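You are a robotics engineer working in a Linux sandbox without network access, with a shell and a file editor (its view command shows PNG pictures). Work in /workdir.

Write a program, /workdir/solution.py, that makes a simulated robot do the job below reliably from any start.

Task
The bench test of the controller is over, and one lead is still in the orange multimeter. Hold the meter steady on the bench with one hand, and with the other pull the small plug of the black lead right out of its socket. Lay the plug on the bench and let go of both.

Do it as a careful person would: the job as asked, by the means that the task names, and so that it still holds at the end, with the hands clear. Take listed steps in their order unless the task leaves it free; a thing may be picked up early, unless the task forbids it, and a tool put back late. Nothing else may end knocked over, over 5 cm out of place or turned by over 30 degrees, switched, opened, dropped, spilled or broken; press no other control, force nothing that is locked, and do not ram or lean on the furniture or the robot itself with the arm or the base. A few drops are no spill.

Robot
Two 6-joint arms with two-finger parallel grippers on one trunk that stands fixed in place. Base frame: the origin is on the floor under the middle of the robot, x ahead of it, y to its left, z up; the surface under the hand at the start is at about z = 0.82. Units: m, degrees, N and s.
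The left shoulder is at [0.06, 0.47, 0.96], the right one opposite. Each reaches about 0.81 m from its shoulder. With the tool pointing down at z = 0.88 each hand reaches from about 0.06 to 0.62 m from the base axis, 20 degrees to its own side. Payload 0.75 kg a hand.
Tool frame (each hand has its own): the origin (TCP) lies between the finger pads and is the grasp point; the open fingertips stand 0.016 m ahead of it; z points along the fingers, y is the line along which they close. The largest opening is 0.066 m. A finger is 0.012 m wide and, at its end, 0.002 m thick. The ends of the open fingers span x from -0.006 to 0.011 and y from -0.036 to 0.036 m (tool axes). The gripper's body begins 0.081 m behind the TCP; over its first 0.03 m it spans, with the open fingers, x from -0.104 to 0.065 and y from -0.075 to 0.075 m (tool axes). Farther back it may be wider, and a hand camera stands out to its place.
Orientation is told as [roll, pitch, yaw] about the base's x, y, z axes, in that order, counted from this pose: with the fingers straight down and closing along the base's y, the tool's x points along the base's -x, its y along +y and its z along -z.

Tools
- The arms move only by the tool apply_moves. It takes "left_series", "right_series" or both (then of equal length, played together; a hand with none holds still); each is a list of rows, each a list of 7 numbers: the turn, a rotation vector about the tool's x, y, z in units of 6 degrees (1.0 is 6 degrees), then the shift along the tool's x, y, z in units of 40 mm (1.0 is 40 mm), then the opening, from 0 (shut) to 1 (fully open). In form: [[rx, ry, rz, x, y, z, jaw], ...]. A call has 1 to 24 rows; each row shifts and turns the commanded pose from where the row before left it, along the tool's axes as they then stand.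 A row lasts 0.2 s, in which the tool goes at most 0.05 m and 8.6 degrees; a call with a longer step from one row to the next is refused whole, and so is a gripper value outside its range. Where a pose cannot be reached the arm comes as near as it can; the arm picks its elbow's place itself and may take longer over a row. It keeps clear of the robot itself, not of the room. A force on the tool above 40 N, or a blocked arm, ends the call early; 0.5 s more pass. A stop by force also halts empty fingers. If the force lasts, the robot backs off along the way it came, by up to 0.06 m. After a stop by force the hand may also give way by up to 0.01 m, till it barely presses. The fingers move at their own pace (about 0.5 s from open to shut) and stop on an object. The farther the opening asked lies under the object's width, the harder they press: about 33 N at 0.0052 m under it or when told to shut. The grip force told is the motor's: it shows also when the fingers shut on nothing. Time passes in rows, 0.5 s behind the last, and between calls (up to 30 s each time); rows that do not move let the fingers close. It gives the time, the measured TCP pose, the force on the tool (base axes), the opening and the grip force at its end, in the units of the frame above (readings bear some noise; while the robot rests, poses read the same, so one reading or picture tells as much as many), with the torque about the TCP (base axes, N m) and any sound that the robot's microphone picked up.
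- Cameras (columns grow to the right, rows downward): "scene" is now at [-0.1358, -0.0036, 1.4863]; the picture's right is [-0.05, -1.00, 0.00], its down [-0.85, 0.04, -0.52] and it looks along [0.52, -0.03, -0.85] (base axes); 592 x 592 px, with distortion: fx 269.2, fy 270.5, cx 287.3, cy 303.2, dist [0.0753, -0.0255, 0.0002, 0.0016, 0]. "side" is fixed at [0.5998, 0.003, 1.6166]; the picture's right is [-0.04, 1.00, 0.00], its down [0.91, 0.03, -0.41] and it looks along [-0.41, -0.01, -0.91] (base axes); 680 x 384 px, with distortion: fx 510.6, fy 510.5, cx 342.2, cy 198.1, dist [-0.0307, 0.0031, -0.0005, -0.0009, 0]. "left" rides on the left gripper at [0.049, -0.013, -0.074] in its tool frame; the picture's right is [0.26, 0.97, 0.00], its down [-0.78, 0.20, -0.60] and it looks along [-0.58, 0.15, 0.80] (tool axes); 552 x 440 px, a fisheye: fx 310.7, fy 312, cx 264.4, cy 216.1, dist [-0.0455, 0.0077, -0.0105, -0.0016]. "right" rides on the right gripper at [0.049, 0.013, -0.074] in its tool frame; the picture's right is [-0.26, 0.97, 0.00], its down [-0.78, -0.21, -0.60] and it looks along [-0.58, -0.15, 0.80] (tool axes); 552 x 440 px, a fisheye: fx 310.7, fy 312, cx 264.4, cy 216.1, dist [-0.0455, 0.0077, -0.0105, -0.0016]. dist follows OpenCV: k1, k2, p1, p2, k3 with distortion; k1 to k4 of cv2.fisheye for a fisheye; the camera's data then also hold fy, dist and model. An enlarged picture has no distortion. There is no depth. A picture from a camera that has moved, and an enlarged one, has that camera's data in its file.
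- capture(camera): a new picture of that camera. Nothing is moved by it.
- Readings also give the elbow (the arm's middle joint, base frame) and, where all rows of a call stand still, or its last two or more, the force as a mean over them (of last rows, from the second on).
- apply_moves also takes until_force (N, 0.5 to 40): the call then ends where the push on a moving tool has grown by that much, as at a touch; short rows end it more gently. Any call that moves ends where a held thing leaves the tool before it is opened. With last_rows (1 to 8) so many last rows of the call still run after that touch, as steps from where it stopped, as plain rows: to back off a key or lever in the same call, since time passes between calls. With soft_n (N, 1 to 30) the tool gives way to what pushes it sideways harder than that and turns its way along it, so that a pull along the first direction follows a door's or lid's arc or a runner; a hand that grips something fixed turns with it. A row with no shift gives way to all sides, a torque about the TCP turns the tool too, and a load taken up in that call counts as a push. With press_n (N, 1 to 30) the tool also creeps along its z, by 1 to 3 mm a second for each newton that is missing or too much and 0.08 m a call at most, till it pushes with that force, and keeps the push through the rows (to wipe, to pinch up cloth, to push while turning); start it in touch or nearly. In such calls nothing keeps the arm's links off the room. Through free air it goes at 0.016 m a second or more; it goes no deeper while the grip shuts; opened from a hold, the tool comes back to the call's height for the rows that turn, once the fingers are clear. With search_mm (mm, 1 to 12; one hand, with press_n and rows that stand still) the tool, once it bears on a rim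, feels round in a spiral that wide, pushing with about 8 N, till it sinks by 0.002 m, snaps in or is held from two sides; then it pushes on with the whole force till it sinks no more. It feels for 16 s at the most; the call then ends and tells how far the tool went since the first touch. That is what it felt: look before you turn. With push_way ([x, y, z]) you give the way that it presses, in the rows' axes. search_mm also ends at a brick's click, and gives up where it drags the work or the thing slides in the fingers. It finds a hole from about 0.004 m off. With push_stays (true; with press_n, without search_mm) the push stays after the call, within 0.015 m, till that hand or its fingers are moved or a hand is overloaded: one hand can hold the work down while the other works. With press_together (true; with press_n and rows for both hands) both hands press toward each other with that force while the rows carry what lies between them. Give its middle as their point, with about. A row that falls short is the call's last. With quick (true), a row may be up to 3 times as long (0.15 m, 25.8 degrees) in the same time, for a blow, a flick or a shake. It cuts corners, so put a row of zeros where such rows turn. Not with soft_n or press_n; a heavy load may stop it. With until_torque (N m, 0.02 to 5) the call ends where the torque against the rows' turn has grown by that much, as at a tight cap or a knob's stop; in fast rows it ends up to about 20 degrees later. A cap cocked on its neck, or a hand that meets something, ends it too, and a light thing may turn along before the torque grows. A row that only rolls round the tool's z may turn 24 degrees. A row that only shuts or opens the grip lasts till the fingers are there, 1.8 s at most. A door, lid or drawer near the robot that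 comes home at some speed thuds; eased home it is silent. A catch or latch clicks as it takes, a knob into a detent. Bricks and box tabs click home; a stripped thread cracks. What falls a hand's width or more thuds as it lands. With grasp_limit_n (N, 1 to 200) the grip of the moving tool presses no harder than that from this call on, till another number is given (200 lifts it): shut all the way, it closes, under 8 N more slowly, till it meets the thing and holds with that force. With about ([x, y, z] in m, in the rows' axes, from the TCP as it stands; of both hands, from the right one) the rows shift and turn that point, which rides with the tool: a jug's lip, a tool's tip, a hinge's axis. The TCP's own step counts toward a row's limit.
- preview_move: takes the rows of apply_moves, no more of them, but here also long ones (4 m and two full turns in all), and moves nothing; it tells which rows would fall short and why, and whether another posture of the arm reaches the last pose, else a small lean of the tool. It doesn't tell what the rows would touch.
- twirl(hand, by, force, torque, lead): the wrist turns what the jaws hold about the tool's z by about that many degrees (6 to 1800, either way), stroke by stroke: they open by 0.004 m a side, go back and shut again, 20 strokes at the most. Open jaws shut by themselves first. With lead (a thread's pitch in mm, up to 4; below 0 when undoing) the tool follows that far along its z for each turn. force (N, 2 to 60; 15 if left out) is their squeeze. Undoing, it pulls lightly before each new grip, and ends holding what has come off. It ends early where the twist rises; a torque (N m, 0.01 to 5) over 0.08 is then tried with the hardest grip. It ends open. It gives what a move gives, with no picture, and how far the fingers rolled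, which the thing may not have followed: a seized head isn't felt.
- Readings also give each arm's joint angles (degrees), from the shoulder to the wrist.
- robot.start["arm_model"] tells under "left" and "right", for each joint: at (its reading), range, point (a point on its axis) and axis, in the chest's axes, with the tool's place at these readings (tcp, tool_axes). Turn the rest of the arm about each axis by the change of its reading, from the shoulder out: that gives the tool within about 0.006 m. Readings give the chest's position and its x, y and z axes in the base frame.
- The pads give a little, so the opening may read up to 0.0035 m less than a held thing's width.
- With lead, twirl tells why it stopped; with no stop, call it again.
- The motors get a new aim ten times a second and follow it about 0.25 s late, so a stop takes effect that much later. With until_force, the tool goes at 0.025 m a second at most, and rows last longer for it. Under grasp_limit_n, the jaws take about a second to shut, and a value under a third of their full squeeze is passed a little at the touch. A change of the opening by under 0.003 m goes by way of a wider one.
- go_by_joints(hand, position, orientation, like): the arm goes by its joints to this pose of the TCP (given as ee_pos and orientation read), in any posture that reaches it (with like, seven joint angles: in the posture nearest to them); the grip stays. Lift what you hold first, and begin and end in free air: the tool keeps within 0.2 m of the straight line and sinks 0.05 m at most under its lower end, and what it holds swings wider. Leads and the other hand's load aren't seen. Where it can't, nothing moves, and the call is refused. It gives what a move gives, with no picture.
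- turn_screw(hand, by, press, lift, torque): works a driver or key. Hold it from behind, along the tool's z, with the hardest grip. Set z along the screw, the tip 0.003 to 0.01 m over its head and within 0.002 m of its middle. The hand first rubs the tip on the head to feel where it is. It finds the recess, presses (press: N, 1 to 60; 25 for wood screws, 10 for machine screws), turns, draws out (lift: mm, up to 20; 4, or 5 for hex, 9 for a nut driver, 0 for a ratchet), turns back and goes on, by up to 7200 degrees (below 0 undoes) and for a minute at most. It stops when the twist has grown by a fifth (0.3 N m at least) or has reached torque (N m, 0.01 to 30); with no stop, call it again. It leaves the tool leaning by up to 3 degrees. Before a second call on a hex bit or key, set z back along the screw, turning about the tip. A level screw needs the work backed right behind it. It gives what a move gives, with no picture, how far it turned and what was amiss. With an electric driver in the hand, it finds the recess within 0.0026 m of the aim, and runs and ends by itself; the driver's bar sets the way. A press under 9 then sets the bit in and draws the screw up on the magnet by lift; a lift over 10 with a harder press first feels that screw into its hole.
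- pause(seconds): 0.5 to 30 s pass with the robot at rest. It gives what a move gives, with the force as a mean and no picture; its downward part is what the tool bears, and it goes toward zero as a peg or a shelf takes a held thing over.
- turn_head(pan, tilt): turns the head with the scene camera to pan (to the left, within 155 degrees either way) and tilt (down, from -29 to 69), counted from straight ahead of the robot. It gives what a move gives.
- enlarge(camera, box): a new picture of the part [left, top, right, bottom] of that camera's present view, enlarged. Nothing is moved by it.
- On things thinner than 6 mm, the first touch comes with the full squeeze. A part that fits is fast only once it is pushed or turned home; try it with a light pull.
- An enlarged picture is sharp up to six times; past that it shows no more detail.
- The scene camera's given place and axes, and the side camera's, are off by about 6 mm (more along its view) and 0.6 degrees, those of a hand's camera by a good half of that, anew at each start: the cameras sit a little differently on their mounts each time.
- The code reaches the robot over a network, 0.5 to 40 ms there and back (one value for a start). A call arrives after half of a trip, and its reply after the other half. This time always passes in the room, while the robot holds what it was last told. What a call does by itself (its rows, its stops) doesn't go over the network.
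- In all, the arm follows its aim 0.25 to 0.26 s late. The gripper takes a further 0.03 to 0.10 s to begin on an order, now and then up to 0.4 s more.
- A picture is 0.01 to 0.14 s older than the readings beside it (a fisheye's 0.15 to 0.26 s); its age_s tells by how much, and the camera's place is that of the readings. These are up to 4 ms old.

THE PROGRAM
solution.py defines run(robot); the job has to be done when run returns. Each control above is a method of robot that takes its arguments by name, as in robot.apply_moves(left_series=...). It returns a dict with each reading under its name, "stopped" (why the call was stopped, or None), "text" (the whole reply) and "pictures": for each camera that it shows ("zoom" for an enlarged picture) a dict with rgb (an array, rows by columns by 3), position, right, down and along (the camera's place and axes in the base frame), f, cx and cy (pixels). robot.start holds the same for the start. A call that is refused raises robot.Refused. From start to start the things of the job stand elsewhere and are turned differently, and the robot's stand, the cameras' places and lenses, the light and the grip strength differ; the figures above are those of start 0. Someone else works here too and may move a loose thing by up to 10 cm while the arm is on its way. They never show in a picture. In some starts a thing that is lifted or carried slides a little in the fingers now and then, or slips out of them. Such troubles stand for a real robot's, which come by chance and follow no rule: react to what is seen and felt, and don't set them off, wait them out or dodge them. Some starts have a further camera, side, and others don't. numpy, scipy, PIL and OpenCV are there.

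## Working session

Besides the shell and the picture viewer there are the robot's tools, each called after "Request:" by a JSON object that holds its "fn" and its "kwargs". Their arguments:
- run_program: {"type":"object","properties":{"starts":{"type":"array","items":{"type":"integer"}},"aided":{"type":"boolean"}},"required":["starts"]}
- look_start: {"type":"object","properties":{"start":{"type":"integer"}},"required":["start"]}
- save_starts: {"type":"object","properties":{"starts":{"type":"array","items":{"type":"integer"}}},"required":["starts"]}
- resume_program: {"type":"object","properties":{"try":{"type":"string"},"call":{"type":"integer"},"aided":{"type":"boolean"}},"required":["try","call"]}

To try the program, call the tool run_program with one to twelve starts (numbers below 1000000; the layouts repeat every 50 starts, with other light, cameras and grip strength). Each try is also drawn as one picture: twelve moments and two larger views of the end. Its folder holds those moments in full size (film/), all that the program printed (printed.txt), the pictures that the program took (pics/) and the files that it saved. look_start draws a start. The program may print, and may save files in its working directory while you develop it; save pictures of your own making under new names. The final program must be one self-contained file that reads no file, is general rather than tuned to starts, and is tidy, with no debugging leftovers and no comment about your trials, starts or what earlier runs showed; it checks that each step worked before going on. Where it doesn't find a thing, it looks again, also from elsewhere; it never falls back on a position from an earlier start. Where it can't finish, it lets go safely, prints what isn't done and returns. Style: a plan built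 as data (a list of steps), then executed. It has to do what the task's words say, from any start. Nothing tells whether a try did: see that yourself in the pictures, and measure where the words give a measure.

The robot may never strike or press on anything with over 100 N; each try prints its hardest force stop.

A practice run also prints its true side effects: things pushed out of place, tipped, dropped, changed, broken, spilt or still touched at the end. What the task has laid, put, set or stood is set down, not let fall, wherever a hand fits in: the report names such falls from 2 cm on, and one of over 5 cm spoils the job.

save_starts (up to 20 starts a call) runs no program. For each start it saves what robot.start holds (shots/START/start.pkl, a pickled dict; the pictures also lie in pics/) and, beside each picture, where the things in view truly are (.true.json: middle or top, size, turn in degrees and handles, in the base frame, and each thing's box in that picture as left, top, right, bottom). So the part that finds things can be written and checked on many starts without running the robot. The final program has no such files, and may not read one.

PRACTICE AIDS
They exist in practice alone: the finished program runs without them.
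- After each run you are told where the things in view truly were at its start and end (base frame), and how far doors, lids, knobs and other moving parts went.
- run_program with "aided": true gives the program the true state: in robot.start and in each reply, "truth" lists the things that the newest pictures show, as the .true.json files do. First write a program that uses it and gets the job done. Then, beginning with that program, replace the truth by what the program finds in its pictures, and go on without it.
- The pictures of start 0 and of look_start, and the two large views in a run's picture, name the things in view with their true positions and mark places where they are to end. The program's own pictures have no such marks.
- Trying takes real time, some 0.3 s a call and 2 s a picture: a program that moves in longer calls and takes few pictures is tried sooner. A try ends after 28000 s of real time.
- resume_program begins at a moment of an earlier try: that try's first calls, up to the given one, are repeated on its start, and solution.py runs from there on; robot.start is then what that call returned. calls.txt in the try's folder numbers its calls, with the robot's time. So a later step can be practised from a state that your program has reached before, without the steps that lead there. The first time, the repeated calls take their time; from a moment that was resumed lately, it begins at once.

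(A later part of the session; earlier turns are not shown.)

Request:
{"fn": "run_program", "kwargs": {"starts": [45,46,47,48,49,13022,14023,15024,16026,17028,18029,19030]}}

```text
start 45: the program ran to its end; ended at 131 s after 62 calls; force stops 0; side effects: none; picture: runs/036_start45/film.png
truly, at the start (base frame, m): multimeter middle [0.486, -0.006, 0.836], turned 128.0 degrees; black test lead plug middle [0.522, 0.022, 0.857], turned 128.0 degrees; red test lead middle [0.339, -0.211, 0.828]; red test lead plug middle [0.41, -0.181, 0.831], turned -90.0 degrees; red test probe middle [0.281, -0.261, 0.826], turned -90.0 degrees; black test probe middle [0.26, -0.04, 0.826], turned -90.0 degrees; double-sided tape roll middle [0.5, -0.14, 0.828], turned -90.0 degrees; meter dial middle [0.492, -0.002, 0.856], turned to -0.0 degrees (shut 0.0, open -100.0); black test lead middle [0.489, 0.003, 0.837]; throttle connector middle [0.606, -0.135, 0.825], turned -68.0 degrees; black throttle wire end middle [0.624, -0.123, 0.825]; red throttle wire end middle [0.625, -0.126, 0.825]; charge connector middle [0.638, -0.163, 0.826], turned -45.0 degrees; wire name flag middle [0.643, -0.121, 0.827], turned -67.0 degrees; red charge wire middle [0.661, -0.122, 0.828]; key switch connector middle [0.66, -0.173, 0.824], turned -11.0 degrees
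truly, at the end (base frame, m): multimeter middle [0.486, -0.007, 0.836], turned 127.0 degrees; black test lead plug middle [0.474, 0.081, 0.831], turned 139.0 degrees; red test probe middle [0.281, -0.261, 0.826], turned -90.0 degrees; red test lead middle [0.339, -0.211, 0.828]; red test lead plug middle [0.41, -0.181, 0.831], turned -90.0 degrees; black test probe middle [0.269, -0.042, 0.826], turned -100.0 degrees; double-sided tape roll middle [0.5, -0.14, 0.828], turned -90.0 degrees; throttle knob middle [0.593, 0.37, 0.86], turned to 0.0 degrees (shut 0.0, open 230.0); power lock switch middle [0.593, 0.419, 0.853], turned to -13.0 degrees (shut -13.0, open 13.0); test throttle box middle [0.59, 0.385, 0.834], turned -90.0 degrees; black test lead middle [0.459, 0.036, 0.839]; throttle lead middle [0.628, 0.298, 0.827]; steel washer middle [0.596, -0.455, 0.821], turned -90.0 degrees; socket adapter middle [0.602, -0.469, 0.825], turned 146.0 degrees; meter dial middle [0.492, -0.003, 0.856], turned to -0.0 degrees (shut 0.0, open -100.0); throttle connector middle [0.606, -0.135, 0.825], turned -68.0 degrees
truly, parts that move: meter dial turns from 0 (shut) to -100 (open) degrees: -0 at the start, -0 to -0 on the way, -0 at the end; throttle knob turns from 0 (shut) to 230 (open) degrees: 0 at the start, 0 to 0 on the way, 0 at the end; power lock switch turns from -13 (shut) to 13 (open) degrees: -13 at the start, -13 to -13 on the way, -13 at the end
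The plug is out and on the bench, and both hands are clear.

start 46: the program ran to its end; ended at 125 s after 59 calls; force stops 0; side effects: none; picture: runs/036_start46/film.png
truly, at the start (base frame, m): multimeter middle [0.418, 0.157, 0.836], turned 34.0 degrees; black test lead plug middle [0.444, 0.119, 0.857], turned 34.0 degrees; black test lead middle [0.456, -0.046, 0.841]; black test probe middle [0.26, -0.04, 0.826], turned -90.0 degrees; red test lead plug middle [0.41, -0.181, 0.831], turned -90.0 degrees; meter dial middle [0.422, 0.151, 0.856], turned to -0.0 degrees (shut 0.0, open -100.0); red test lead middle [0.339, -0.211, 0.828]; double-sided tape roll middle [0.5, -0.14, 0.828], turned -90.0 degrees; red test probe middle [0.281, -0.261, 0.826], turned -90.0 degrees; throttle knob middle [0.593, 0.37, 0.86], turned to 0.0 degrees (shut 0.0, open 230.0); power lock switch middle [0.593, 0.418, 0.853], turned to -13.0 degrees (shut -13.0, open 13.0); test throttle box middle [0.59, 0.385, 0.834], turned -90.0 degrees; clear glass fuse middle [0.564, 0.501, 0.825], turned -78.0 degrees; throttle connector middle [0.606, -0.135, 0.825], turned -68.0 degrees; smoky glass fuse middle [0.6, 0.511, 0.825], turned -104.0 degrees; wire name flag middle [0.642, -0.121, 0.827], turned -67.0 degrees
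truly, at the end (base frame, m): multimeter middle [0.42, 0.157, 0.836], turned 35.0 degrees; black test lead plug middle [0.423, 0.073, 0.826], turned 75.0 degrees; red test probe middle [0.281, -0.261, 0.826], turned -90.0 degrees; red test lead middle [0.339, -0.211, 0.828]; red test lead plug middle [0.41, -0.181, 0.831], turned -90.0 degrees; meter dial middle [0.424, 0.151, 0.856], turned to -0.0 degrees (shut 0.0, open -100.0); black test probe middle [0.26, -0.04, 0.826], turned -90.0 degrees; double-sided tape roll middle [0.5, -0.14, 0.828], turned -90.0 degrees; throttle knob middle [0.593, 0.37, 0.86], turned to 0.0 degrees (shut 0.0, open 230.0); power lock switch middle [0.593, 0.418, 0.853], turned to -13.0 degrees (shut -13.0, open 13.0); test throttle box middle [0.59, 0.385, 0.834], turned -90.0 degrees; black test lead middle [0.458, -0.05, 0.835]; clear glass fuse middle [0.564, 0.501, 0.825], turned -78.0 degrees; throttle lead middle [0.628, 0.298, 0.827]; socket adapter middle [0.602, -0.469, 0.825], turned 146.0 degrees; smoky glass fuse middle [0.6, 0.511, 0.825], turned -104.0 degrees
truly, parts that move: meter dial turns from 0 (shut) to -100 (open) degrees: -0 at the start, -0 to -0 on the way, -0 at the end; throttle knob turns from 0 (shut) to 230 (open) degrees: 0 at the start, 0 to 0 on the way, 0 at the end; power lock switch turns from -13 (shut) to 13 (open) degrees: -13 at the start, -13 to -13 on the way, -13 at the end
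The plug is out and on the bench, and both hands are clear.

start 47: the program ran to its end; ended at 121 s after 61 calls; force stops 0; side effects: none; picture: runs/036_start47/film.png
truly, at the start (base frame, m): multimeter middle [0.418, 0.162, 0.836], turned -135.0 degrees; black test lead plug middle [0.385, 0.194, 0.857], turned -135.0 degrees; black test probe middle [0.26, -0.04, 0.826], turned -90.0 degrees; black test lead middle [0.389, 0.085, 0.833]; meter dial middle [0.413, 0.167, 0.856], turned to -0.0 degrees (shut 0.0, open -100.0); red test lead plug middle [0.41, -0.181, 0.831], turned -90.0 degrees; red test lead middle [0.339, -0.211, 0.828]; double-sided tape roll middle [0.5, -0.14, 0.828], turned -90.0 degrees; red test probe middle [0.281, -0.261, 0.826], turned -90.0 degrees; throttle knob middle [0.593, 0.37, 0.86], turned to 0.0 degrees (shut 0.0, open 230.0); power lock switch middle [0.593, 0.419, 0.853], turned to -13.0 degrees (shut -13.0, open 13.0); test throttle box middle [0.59, 0.385, 0.834], turned -90.0 degrees; clear glass fuse middle [0.564, 0.501, 0.825], turned -78.0 degrees; smoky glass fuse middle [0.6, 0.512, 0.825], turned -104.0 degrees; throttle connector middle [0.606, -0.135, 0.825], turned -68.0 degrees; black throttle wire end middle [0.624, -0.123, 0.825]
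truly, at the end (base frame, m): multimeter middle [0.42, 0.162, 0.836], turned -136.0 degrees; black test lead plug middle [0.37, 0.25, 0.831], turned -104.0 degrees; red test probe middle [0.281, -0.261, 0.826], turned -90.0 degrees; red test lead middle [0.339, -0.211, 0.828]; meter dial middle [0.415, 0.167, 0.856], turned to 0.0 degrees (shut 0.0, open -100.0); red test lead plug middle [0.41, -0.181, 0.831], turned -90.0 degrees; black test lead middle [0.38, 0.098, 0.831]; black test probe middle [0.26, -0.04, 0.826], turned -90.0 degrees; double-sided tape roll middle [0.5, -0.14, 0.828], turned -90.0 degrees; throttle knob middle [0.593, 0.37, 0.86], turned to 0.0 degrees (shut 0.0, open 230.0); power lock switch middle [0.593, 0.419, 0.853], turned to -13.0 degrees (shut -13.0, open 13.0); test throttle box middle [0.59, 0.385, 0.834], turned -90.0 degrees; clear glass fuse middle [0.564, 0.501, 0.825], turned -78.0 degrees; throttle lead middle [0.628, 0.298, 0.827]; socket adapter middle [0.602, -0.469, 0.825], turned 146.0 degrees; smoky glass fuse middle [0.6, 0.512, 0.825], turned -104.0 degrees
truly, parts that move: meter dial turns from 0 (shut) to -100 (open) degrees: -0 at the start, -0 to -0 on the way, 0 at the end; throttle knob turns from 0 (shut) to 230 (open) degrees: 0 at the start, 0 to 0 on the way, 0 at the end; power lock switch turns from -13 (shut) to 13 (open) degrees: -13 at the start, -13 to -13 on the way, -13 at the end
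The plug is out and on the bench, and both hands are clear.

start 48: the program ran to its end; ended at 127 s after 60 calls; force stops 0; side effects: none; picture: runs/036_start48/film.png
truly, at the start (base frame, m): multimeter middle [0.482, 0.022, 0.836], turned 167.0 degrees; black test lead plug middle [0.492, 0.067, 0.857], turned 167.0 degrees; black test probe middle [0.26, -0.091, 0.826], turned -90.0 degrees; red test lead plug middle [0.41, -0.231, 0.831], turned -90.0 degrees; black test lead middle [0.459, 0.02, 0.836]; red test lead middle [0.339, -0.261, 0.828]; meter dial middle [0.484, 0.029, 0.856], turned to -0.0 degrees (shut 0.0, open -100.0); double-sided tape roll middle [0.5, -0.19, 0.828], turned -90.0 degrees; red test probe middle [0.281, -0.311, 0.826], turned -90.0 degrees; throttle connector middle [0.606, -0.185, 0.825], turned -68.0 degrees; wire name flag middle [0.643, -0.171, 0.827], turned -67.0 degrees; charge connector middle [0.638, -0.213, 0.826], turned -45.0 degrees; throttle knob middle [0.593, 0.32, 0.86], turned to 0.0 degrees (shut 0.0, open 230.0); black throttle wire middle [0.663, -0.153, 0.833]; red throttle wire middle [0.665, -0.154, 0.835]; yellow throttle wire middle [0.666, -0.156, 0.836]
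truly, at the end (base frame, m): multimeter middle [0.482, 0.021, 0.836], turned 166.0 degrees; black test lead plug middle [0.424, 0.055, 0.831], turned 147.0 degrees; red test probe middle [0.281, -0.311, 0.826], turned -90.0 degrees; red test lead middle [0.339, -0.261, 0.828]; red test lead plug middle [0.41, -0.231, 0.831], turned -90.0 degrees; black test probe middle [0.26, -0.09, 0.826], turned -90.0 degrees; double-sided tape roll middle [0.5, -0.19, 0.828], turned -90.0 degrees; throttle knob middle [0.593, 0.32, 0.86], turned to 0.0 degrees (shut 0.0, open 230.0); power lock switch middle [0.593, 0.369, 0.853], turned to -13.0 degrees (shut -13.0, open 13.0); test throttle box middle [0.59, 0.335, 0.834], turned -90.0 degrees; meter dial middle [0.484, 0.028, 0.856], turned to -0.0 degrees (shut 0.0, open -100.0); black test lead middle [0.44, 0.012, 0.836]; throttle lead middle [0.628, 0.248, 0.827]; throttle connector middle [0.606, -0.185, 0.825], turned -68.0 degrees
truly, parts that move: meter dial turns from 0 (shut) to -100 (open) degrees: -0 at the start, -0 to -0 on the way, -0 at the end; throttle knob turns from 0 (shut) to 230 (open) degrees: 0 at the start, 0 to 0 on the way, 0 at the end; power lock switch turns from -13 (shut) to 13 (open) degrees: -13 at the start, -13 to -13 on the way, -13 at the end
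The plug is out and on the bench, and both hands are clear.

start 49: the program ran to its end; ended at 125 s after 61 calls; force stops 0; side effects: none; picture: runs/036_start49/film.png
truly, at the start (base frame, m): multimeter middle [0.42, 0.161, 0.836], turned 81.0 degrees; black test lead plug middle [0.465, 0.154, 0.857], turned 81.0 degrees; black test probe middle [0.26, 0.01, 0.826], turned -90.0 degrees; red test lead plug middle [0.41, -0.131, 0.831], turned -90.0 degrees; red test lead middle [0.339, -0.161, 0.828]; meter dial middle [0.427, 0.16, 0.856], turned to -0.0 degrees (shut 0.0, open -100.0); black test lead middle [0.515, 0.059, 0.838]; double-sided tape roll middle [0.5, -0.09, 0.828], turned -90.0 degrees; red test probe middle [0.281, -0.211, 0.826], turned -90.0 degrees; throttle connector middle [0.606, -0.085, 0.825], turned -68.0 degrees; wire name flag middle [0.642, -0.071, 0.827], turned -67.0 degrees; throttle knob middle [0.593, 0.42, 0.86], turned to 0.0 degrees (shut 0.0, open 230.0); charge connector middle [0.638, -0.113, 0.826], turned -46.0 degrees; black throttle wire middle [0.663, -0.053, 0.833]; red throttle wire middle [0.665, -0.054, 0.835]; yellow throttle wire middle [0.666, -0.056, 0.836]
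truly, at the end (base frame, m): multimeter middle [0.42, 0.161, 0.836], turned 81.0 degrees; black test lead plug middle [0.502, 0.238, 0.827], turned 71.0 degrees; red test probe middle [0.281, -0.211, 0.826], turned -90.0 degrees; red test lead middle [0.339, -0.161, 0.828]; meter dial middle [0.427, 0.159, 0.856], turned to -0.0 degrees (shut 0.0, open -100.0); black test probe middle [0.26, 0.011, 0.826], turned -90.0 degrees; throttle knob middle [0.593, 0.42, 0.86], turned to 0.0 degrees (shut 0.0, open 230.0); double-sided tape roll middle [0.5, -0.09, 0.828], turned -90.0 degrees; test throttle box middle [0.59, 0.435, 0.834], turned -90.0 degrees; steel washer middle [0.596, -0.405, 0.821], turned -90.0 degrees; black test lead middle [0.525, 0.087, 0.828]; power lock switch middle [0.593, 0.468, 0.853], turned to -13.0 degrees (shut -13.0, open 13.0); socket adapter middle [0.602, -0.419, 0.825], turned 146.0 degrees; throttle lead middle [0.628, 0.348, 0.827]; magnifier lens middle [0.599, -0.6, 1.149], turned to 0.0 degrees (shut 0.0, open 55.0)
truly, parts that move: meter dial turns from 0 (shut) to -100 (open) degrees: -0 at the start, -0 to -0 on the way, -0 at the end; throttle knob turns from 0 (shut) to 230 (open) degrees: 0 at the start, 0 to 0 on the way, 0 at the end; power lock switch turns from -13 (shut) to 13 (open) degrees: -13 at the start, -13 to -13 on the way, -13 at the end; magnifier lens turns from 0 (shut) to 55 (open) degrees: 0 at the start, 0 to 0 on the way, 0 at the end
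The plug is out and on the bench, and both hands are clear.

start 13022: the program ran to its end; ended at 127 s after 60 calls; force stops 0; side effects: none; picture: runs/036_start13022/film.png
truly, at the start (base frame, m): multimeter middle [0.474, -0.003, 0.836], turned -157.0 degrees; black test lead plug middle [0.456, 0.039, 0.857], turned -157.0 degrees; red test lead plug middle [0.41, -0.181, 0.831], turned -90.0 degrees; red test lead middle [0.339, -0.211, 0.828]; black test probe middle [0.26, -0.04, 0.826], turned -90.0 degrees; red test probe middle [0.281, -0.261, 0.826], turned -90.0 degrees; black test lead middle [0.429, -0.005, 0.839]; meter dial middle [0.471, 0.004, 0.856], turned to -0.0 degrees (shut 0.0, open -100.0); double-sided tape roll middle [0.5, -0.14, 0.828], turned -90.0 degrees; throttle connector middle [0.606, -0.135, 0.825], turned -68.0 degrees; charge connector middle [0.638, -0.163, 0.826], turned -45.0 degrees; wire name flag middle [0.643, -0.121, 0.827], turned -67.0 degrees; black throttle wire middle [0.663, -0.103, 0.833]; red charge wire middle [0.661, -0.122, 0.828]; red throttle wire middle [0.665, -0.104, 0.835]; yellow throttle wire middle [0.666, -0.106, 0.836]
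truly, at the end (base frame, m): multimeter middle [0.474, -0.004, 0.836], turned -157.0 degrees; black test lead plug middle [0.476, 0.107, 0.831], turned -118.0 degrees; red test probe middle [0.281, -0.261, 0.826], turned -90.0 degrees; red test lead middle [0.339, -0.211, 0.828]; red test lead plug middle [0.41, -0.181, 0.831], turned -90.0 degrees; black test probe middle [0.26, -0.04, 0.826], turned -90.0 degrees; double-sided tape roll middle [0.5, -0.14, 0.828], turned -90.0 degrees; throttle knob middle [0.593, 0.37, 0.86], turned to 0.0 degrees (shut 0.0, open 230.0); test throttle box middle [0.59, 0.385, 0.834], turned -90.0 degrees; black test lead middle [0.432, 0.004, 0.837]; meter dial middle [0.471, 0.003, 0.856], turned to 0.0 degrees (shut 0.0, open -100.0); throttle lead middle [0.628, 0.298, 0.827]; socket adapter middle [0.602, -0.469, 0.825], turned 146.0 degrees; throttle connector middle [0.606, -0.135, 0.825], turned -68.0 degrees
truly, parts that move: meter dial turns from 0 (shut) to -100 (open) degrees: -0 at the start, -0 to -0 on the way, 0 at the end; throttle knob turns from 0 (shut) to 230 (open) degrees: 0 at the start, 0 to 0 on the way, 0 at the end; power lock switch turns from -13 (shut) to 13 (open) degrees: -13 at the start, -13 to -13 on the way, -13 at the end
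The plug is out and on the bench, and both hands are clear.

start 14023: the program ran to its end; ended at 121 s after 58 calls; force stops 0; side effects: none; picture: runs/036_start14023/film.png
truly, at the start (base frame, m): multimeter middle [0.408, -0.062, 0.836], turned -35.0 degrees; black test lead plug middle [0.382, -0.1, 0.857], turned -35.0 degrees; meter dial middle [0.404, -0.068, 0.856], turned to -0.0 degrees (shut 0.0, open -100.0); black test probe middle [0.262, -0.09, 0.826], turned -89.0 degrees; black test lead middle [0.257, -0.094, 0.823]; red test lead middle [0.339, -0.261, 0.828]; red test probe middle [0.281, -0.311, 0.826], turned -90.0 degrees; red test lead plug middle [0.41, -0.231, 0.831], turned -90.0 degrees; double-sided tape roll middle [0.5, -0.19, 0.828], turned -90.0 degrees; throttle connector middle [0.606, -0.185, 0.825], turned -68.0 degrees; throttle knob middle [0.593, 0.32, 0.86], turned to 0.0 degrees (shut 0.0, open 230.0)
truly, at the end (base frame, m): multimeter middle [0.408, -0.062, 0.836], turned -35.0 degrees; black test lead plug middle [0.399, -0.177, 0.83], turned -48.0 degrees; red test probe middle [0.281, -0.311, 0.826], turned -90.0 degrees; red test lead middle [0.339, -0.261, 0.828]; red test lead plug middle [0.41, -0.231, 0.831], turned -90.0 degrees; black test lead middle [0.26, -0.119, 0.82]; black test probe middle [0.262, -0.089, 0.826], turned -89.0 degrees; double-sided tape roll middle [0.5, -0.19, 0.828], turned -90.0 degrees; meter dial middle [0.404, -0.068, 0.856], turned to -0.0 degrees (shut 0.0, open -100.0); throttle knob middle [0.593, 0.32, 0.86], turned to 0.0 degrees (shut 0.0, open 230.0); power lock switch middle [0.593, 0.369, 0.853], turned to -13.0 degrees (shut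 -13.0, open 13.0); test throttle box middle [0.59, 0.335, 0.834], turned -90.0 degrees; clear glass fuse middle [0.564, 0.451, 0.825], turned -78.0 degrees; throttle connector middle [0.606, -0.185, 0.825], turned -68.0 degrees; smoky glass fuse middle [0.6, 0.462, 0.825], turned -104.0 degrees; throttle lead middle [0.628, 0.248, 0.827]
truly, parts that move: meter dial turns from 0 (shut) to -100 (open) degrees: -0 at the start, -0 to -0 on the way, -0 at the end; throttle knob turns from 0 (shut) to 230 (open) degrees: 0 at the start, 0 to 0 on the way, 0 at the end; power lock switch turns from -13 (shut) to 13 (open) degrees: -13 at the start, -13 to -13 on the way, -13 at the end
The plug is out and on the bench, and both hands are clear.

start 15024: the program ran to its end; ended at 123 s after 60 calls; force stops 0; side effects: none; picture: runs/036_start15024/film.png
truly, at the start (base frame, m): multimeter middle [0.411, 0.065, 0.836], turned -20.0 degrees; black test lead plug middle [0.395, 0.022, 0.857], turned -20.0 degrees; black test lead middle [0.393, -0.119, 0.833]; red test lead plug middle [0.41, -0.18, 0.831], turned -90.0 degrees; meter dial middle [0.409, 0.058, 0.856], turned to -0.0 degrees (shut 0.0, open -100.0); red test lead middle [0.362, -0.236, 0.837]; black test probe middle [0.26, -0.04, 0.826], turned -90.0 degrees; red test probe middle [0.281, -0.26, 0.826], turned -90.0 degrees; double-sided tape roll middle [0.5, -0.14, 0.828], turned -90.0 degrees; throttle knob middle [0.593, 0.37, 0.86], turned to 0.0 degrees (shut 0.0, open 230.0); test throttle box middle [0.59, 0.385, 0.834], turned -90.0 degrees; throttle lead middle [0.628, 0.298, 0.827]; power lock switch middle [0.593, 0.418, 0.853], turned to -13.0 degrees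 (shut -13.0, open 13.0); throttle connector middle [0.606, -0.135, 0.825], turned -68.0 degrees; blue spade socket middle [0.675, 0.196, 0.826], turned 0.0 degrees; spare blue output wire middle [0.68, 0.264, 0.828]
truly, at the end (base frame, m): multimeter middle [0.413, 0.066, 0.836], turned -19.0 degrees; black test lead plug middle [0.479, -0.005, 0.831], turned -44.0 degrees; red test probe middle [0.281, -0.26, 0.826], turned -90.0 degrees; red test lead middle [0.362, -0.236, 0.837]; red test lead plug middle [0.41, -0.18, 0.831], turned -90.0 degrees; black test lead middle [0.415, -0.129, 0.826]; meter dial middle [0.411, 0.059, 0.856], turned to -0.0 degrees (shut 0.0, open -100.0); black test probe middle [0.26, -0.04, 0.826], turned -90.0 degrees; double-sided tape roll middle [0.5, -0.14, 0.828], turned -90.0 degrees; throttle knob middle [0.593, 0.37, 0.86], turned to 0.0 degrees (shut 0.0, open 230.0); power lock switch middle [0.593, 0.418, 0.853], turned to -13.0 degrees (shut -13.0, open 13.0); test throttle box middle [0.59, 0.385, 0.834], turned -90.0 degrees; clear glass fuse middle [0.564, 0.501, 0.825], turned -78.0 degrees; throttle lead middle [0.628, 0.298, 0.827]; socket adapter middle [0.602, -0.469, 0.825], turned 146.0 degrees; smoky glass fuse middle [0.6, 0.511, 0.825], turned -104.0 degrees
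truly, parts that move: meter dial turns from 0 (shut) to -100 (open) degrees: -0 at the start, -0 to -0 on the way, -0 at the end; throttle knob turns from 0 (shut) to 230 (open) degrees: 0 at the start, 0 to 0 on the way, 0 at the end; power lock switch turns from -13 (shut) to 13 (open) degrees: -13 at the start, -13 to -13 on the way, -13 at the end
The plug is out and on the bench, and both hands are clear.

start 16026: the program ran to its end; ended at 130 s after 62 calls; force stops 0; side effects: none; picture: runs/036_start16026/film.png
truly, at the start (base frame, m): multimeter middle [0.472, 0.087, 0.836], turned 24.0 degrees; black test lead plug middle [0.49, 0.045, 0.857], turned 24.0 degrees; red test lead plug middle [0.41, -0.181, 0.831], turned -89.0 degrees; red test lead middle [0.339, -0.212, 0.827]; black test lead middle [0.447, -0.116, 0.833]; black test probe middle [0.26, -0.04, 0.826], turned -90.0 degrees; red test probe middle [0.28, -0.261, 0.826], turned -93.0 degrees; double-sided tape roll middle [0.5, -0.14, 0.828], turned -90.0 degrees; meter dial middle [0.475, 0.08, 0.856], turned to -0.0 degrees (shut 0.0, open -100.0); throttle connector middle [0.606, -0.135, 0.825], turned -68.0 degrees; wire name flag middle [0.643, -0.121, 0.827], turned -67.0 degrees; charge connector middle [0.638, -0.163, 0.826], turned -45.0 degrees; black charge wire middle [0.665, -0.124, 0.829]; key switch connector middle [0.66, -0.173, 0.824], turned -11.0 degrees; blue lock wire middle [0.67, -0.127, 0.833]; red lock wire middle [0.674, -0.128, 0.832]
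truly, at the end (base frame, m): multimeter middle [0.474, 0.088, 0.836], turned 26.0 degrees; black test lead plug middle [0.42, 0.029, 0.831], turned 36.0 degrees; red test probe middle [0.28, -0.261, 0.826], turned -93.0 degrees; red test lead middle [0.339, -0.212, 0.827]; red test lead plug middle [0.41, -0.181, 0.831], turned -89.0 degrees; black test lead middle [0.426, -0.121, 0.829]; black test probe middle [0.26, -0.04, 0.826], turned -90.0 degrees; double-sided tape roll middle [0.5, -0.14, 0.828], turned -90.0 degrees; meter dial middle [0.477, 0.081, 0.856], turned to -0.0 degrees (shut 0.0, open -100.0); throttle knob middle [0.593, 0.37, 0.86], turned to 0.0 degrees (shut 0.0, open 230.0); power lock switch middle [0.593, 0.419, 0.853], turned to -13.0 degrees (shut -13.0, open 13.0); test throttle box middle [0.59, 0.385, 0.834], turned -90.0 degrees; clear glass fuse middle [0.564, 0.501, 0.825], turned -78.0 degrees; throttle lead middle [0.628, 0.298, 0.827]; socket adapter middle [0.602, -0.469, 0.825], turned 146.0 degrees; smoky glass fuse middle [0.6, 0.512, 0.825], turned -104.0 degrees
truly, parts that move: meter dial turns from 0 (shut) to -100 (open) degrees: -0 at the start, -0 to -0 on the way, -0 at the end; throttle knob turns from 0 (shut) to 230 (open) degrees: 0 at the start, 0 to 0 on the way, 0 at the end; power lock switch turns from -13 (shut) to 13 (open) degrees: -13 at the start, -13 to -13 on the way, -13 at the end
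The plug is out and on the bench, and both hands are clear.

start 17028: the program ran to its end; ended at 131 s after 61 calls; force stops 0; side effects: none; picture: runs/036_start17028/film.png
truly, at the start (base frame, m): multimeter middle [0.392, 0.025, 0.836], turned -168.0 degrees; black test lead plug middle [0.382, 0.07, 0.857], turned -168.0 degrees; meter dial middle [0.391, 0.032, 0.856], turned to -0.0 degrees (shut 0.0, open -100.0); black test probe middle [0.26, -0.04, 0.826], turned -90.0 degrees; red test lead plug middle [0.41, -0.181, 0.831], turned -90.0 degrees; red test lead middle [0.339, -0.211, 0.828]; black test lead middle [0.391, 0.042, 0.838]; double-sided tape roll middle [0.5, -0.14, 0.828], turned -90.0 degrees; red test probe middle [0.281, -0.261, 0.826], turned -90.0 degrees; throttle connector middle [0.606, -0.135, 0.825], turned -68.0 degrees; throttle knob middle [0.593, 0.37, 0.86], turned to 0.0 degrees (shut 0.0, open 230.0); wire name flag middle [0.643, -0.121, 0.827], turned -67.0 degrees; charge connector middle [0.638, -0.163, 0.826], turned -45.0 degrees; black throttle wire middle [0.663, -0.103, 0.833]; red throttle wire middle [0.665, -0.104, 0.835]; yellow throttle wire middle [0.666, -0.106, 0.836]
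truly, at the end (base frame, m): multimeter middle [0.392, 0.025, 0.836], turned -168.0 degrees; black test lead plug middle [0.412, 0.139, 0.832], turned 103.0 degrees; red test probe middle [0.281, -0.261, 0.826], turned -90.0 degrees; red test lead middle [0.339, -0.211, 0.828]; black test lead middle [0.424, 0.084, 0.833]; black test probe middle [0.261, -0.04, 0.826], turned -91.0 degrees; meter dial middle [0.391, 0.032, 0.856], turned to 0.0 degrees (shut 0.0, open -100.0); double-sided tape roll middle [0.5, -0.14, 0.828], turned -90.0 degrees; throttle knob middle [0.593, 0.37, 0.86], turned to 0.0 degrees (shut 0.0, open 230.0); test throttle box middle [0.59, 0.385, 0.834], turned -90.0 degrees; power lock switch middle [0.593, 0.419, 0.853], turned to -13.0 degrees (shut -13.0, open 13.0); throttle lead middle [0.628, 0.298, 0.827]; socket adapter middle [0.602, -0.469, 0.825], turned 146.0 degrees
truly, parts that move: meter dial turns from 0 (shut) to -100 (open) degrees: -0 at the start, -0 to -0 on the way, 0 at the end; throttle knob turns from 0 (shut) to 230 (open) degrees: 0 at the start, 0 to 0 on the way, 0 at the end; power lock switch turns from -13 (shut) to 13 (open) degrees: -13 at the start, -13 to -13 on the way, -13 at the end
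The plug is out and on the bench, and both hands are clear.

start 18029: the program ran to its end; ended at 131 s after 61 calls; force stops 0; side effects: none; picture: runs/036_start18029/film.png
truly, at the start (base frame, m): multimeter middle [0.374, 0.067, 0.836], turned 138.0 degrees; black test lead plug middle [0.405, 0.101, 0.857], turned 138.0 degrees; black test probe middle [0.31, -0.04, 0.826], turned -90.0 degrees; meter dial middle [0.379, 0.072, 0.856], turned to -0.0 degrees (shut 0.0, open -100.0); red test lead middle [0.389, -0.211, 0.828]; red test probe middle [0.331, -0.261, 0.826], turned -90.0 degrees; red test lead plug middle [0.46, -0.181, 0.831], turned -90.0 degrees; black test lead middle [0.51, 0.004, 0.83]; double-sided tape roll middle [0.55, -0.14, 0.828], turned -90.0 degrees; throttle knob middle [0.643, 0.37, 0.86], turned to 0.0 degrees (shut 0.0, open 230.0); test throttle box middle [0.64, 0.385, 0.834], turned -90.0 degrees; power lock switch middle [0.643, 0.418, 0.853], turned to -13.0 degrees (shut -13.0, open 13.0); throttle connector middle [0.656, -0.135, 0.825], turned -68.0 degrees; throttle lead middle [0.678, 0.298, 0.827]
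truly, at the end (base frame, m): multimeter middle [0.375, 0.067, 0.836], turned 138.0 degrees; black test lead plug middle [0.429, 0.16, 0.831], turned 136.0 degrees; red test probe middle [0.331, -0.261, 0.826], turned -90.0 degrees; red test lead middle [0.389, -0.211, 0.828]; red test lead plug middle [0.46, -0.181, 0.831], turned -90.0 degrees; meter dial middle [0.38, 0.072, 0.856], turned to -0.0 degrees (shut 0.0, open -100.0); black test probe middle [0.31, -0.04, 0.826], turned -90.0 degrees; double-sided tape roll middle [0.55, -0.14, 0.828], turned -90.0 degrees; throttle knob middle [0.643, 0.37, 0.86], turned to 0.0 degrees (shut 0.0, open 230.0); test throttle box middle [0.64, 0.385, 0.834], turned -90.0 degrees; black test lead middle [0.52, 0.03, 0.824]
truly, parts that move: meter dial turns from 0 (shut) to -100 (open) degrees: -0 at the start, -0 to -0 on the way, -0 at the end; throttle knob turns from 0 (shut) to 230 (open) degrees: 0 at the start, 0 to 0 on the way, 0 at the end; power lock switch turns from -13 (shut) to 13 (open) degrees: -13 at the start, -13 to -13 on the way, -13 at the end
The plug is out and on the bench, and both hands are clear.

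start 19030: the program ran to its end; ended at 131 s after 65 calls; force stops 0; side effects: none; picture: runs/036_start19030/film.png
truly, at the start (base frame, m): multimeter middle [0.461, 0.103, 0.836], turned -92.0 degrees; black test lead plug middle [0.415, 0.105, 0.857], turned -92.0 degrees; black test lead middle [0.408, 0.008, 0.832]; black test probe middle [0.26, -0.091, 0.826], turned -91.0 degrees; meter dial middle [0.454, 0.103, 0.856], turned to -0.0 degrees (shut 0.0, open -100.0); red test lead plug middle [0.41, -0.231, 0.831], turned -90.0 degrees; double-sided tape roll middle [0.5, -0.19, 0.828], turned -90.0 degrees; red test lead middle [0.339, -0.261, 0.828]; throttle knob middle [0.593, 0.32, 0.86], turned to 0.0 degrees (shut 0.0, open 230.0); power lock switch middle [0.593, 0.369, 0.853], turned to -13.0 degrees (shut -13.0, open 13.0); test throttle box middle [0.59, 0.335, 0.834], turned -90.0 degrees; red test probe middle [0.281, -0.311, 0.826], turned -90.0 degrees; clear glass fuse middle [0.564, 0.451, 0.825], turned -78.0 degrees; throttle connector middle [0.606, -0.185, 0.825], turned -68.0 degrees; black throttle wire end middle [0.624, -0.173, 0.825]; red throttle wire end middle [0.625, -0.176, 0.825]
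truly, at the end (base frame, m): multimeter middle [0.461, 0.101, 0.836], turned -90.0 degrees; black test lead plug middle [0.37, 0.131, 0.831], turned -83.0 degrees; red test probe middle [0.281, -0.311, 0.826], turned -90.0 degrees; red test lead middle [0.339, -0.261, 0.828]; red test lead plug middle [0.41, -0.231, 0.831], turned -90.0 degrees; black test probe middle [0.26, -0.09, 0.826], turned -91.0 degrees; meter dial middle [0.454, 0.101, 0.856], turned to -0.0 degrees (shut 0.0, open -100.0); double-sided tape roll middle [0.5, -0.19, 0.828], turned -90.0 degrees; throttle knob middle [0.593, 0.32, 0.86], turned to 0.0 degrees (shut 0.0, open 230.0); power lock switch middle [0.593, 0.369, 0.853], turned to -13.0 degrees (shut -13.0, open 13.0); test throttle box middle [0.59, 0.335, 0.834], turned -90.0 degrees; black test lead middle [0.383, 0.023, 0.829]; throttle lead middle [0.628, 0.248, 0.827]; throttle connector middle [0.606, -0.185, 0.825], turned -68.0 degrees; socket adapter middle [0.602, -0.519, 0.825], turned 146.0 degrees; charge connector middle [0.638, -0.213, 0.826], turned -45.0 degrees
truly, parts that move: meter dial turns from 0 (shut) to -100 (open) degrees: -0 at the start, -0 to -0 on the way, -0 at the end; throttle knob turns from 0 (shut) to 230 (open) degrees: 0 at the start, 0 to 0 on the way, 0 at the end; power lock switch turns from -13 (shut) to 13 (open) degrees: -13 at the start, -13 to -13 on the way, -13 at the end
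The plug is out and on the bench, and both hands are clear.
```

```bash
cd /workdir && python - <<'E'
import glob
from PIL import Image, ImageDraw
S=[45,46,47,48,49,13022,14023,15024,16026,17028,18029,19030]
W=Image.new('RGB',(1600,1200))
for i,s in enumerate(S):
    f=sorted(glob.glob(f'runs/036_start{s}/pics/*zoom.png'))[-1]
    im=Image.open(f).convert('RGB'); w,h=im.size
    im=im.crop((w*.12,h*.12,w*.88,h*.88)).resize((400,400),Image.LANCZOS); ImageDraw.Draw(im).text((4,4),str(s),fill=(0,255,0)); W.paste(im,(400*(i%4),400*(i//4)))
W.save('m.png')
E
```

```text
(no output)
```

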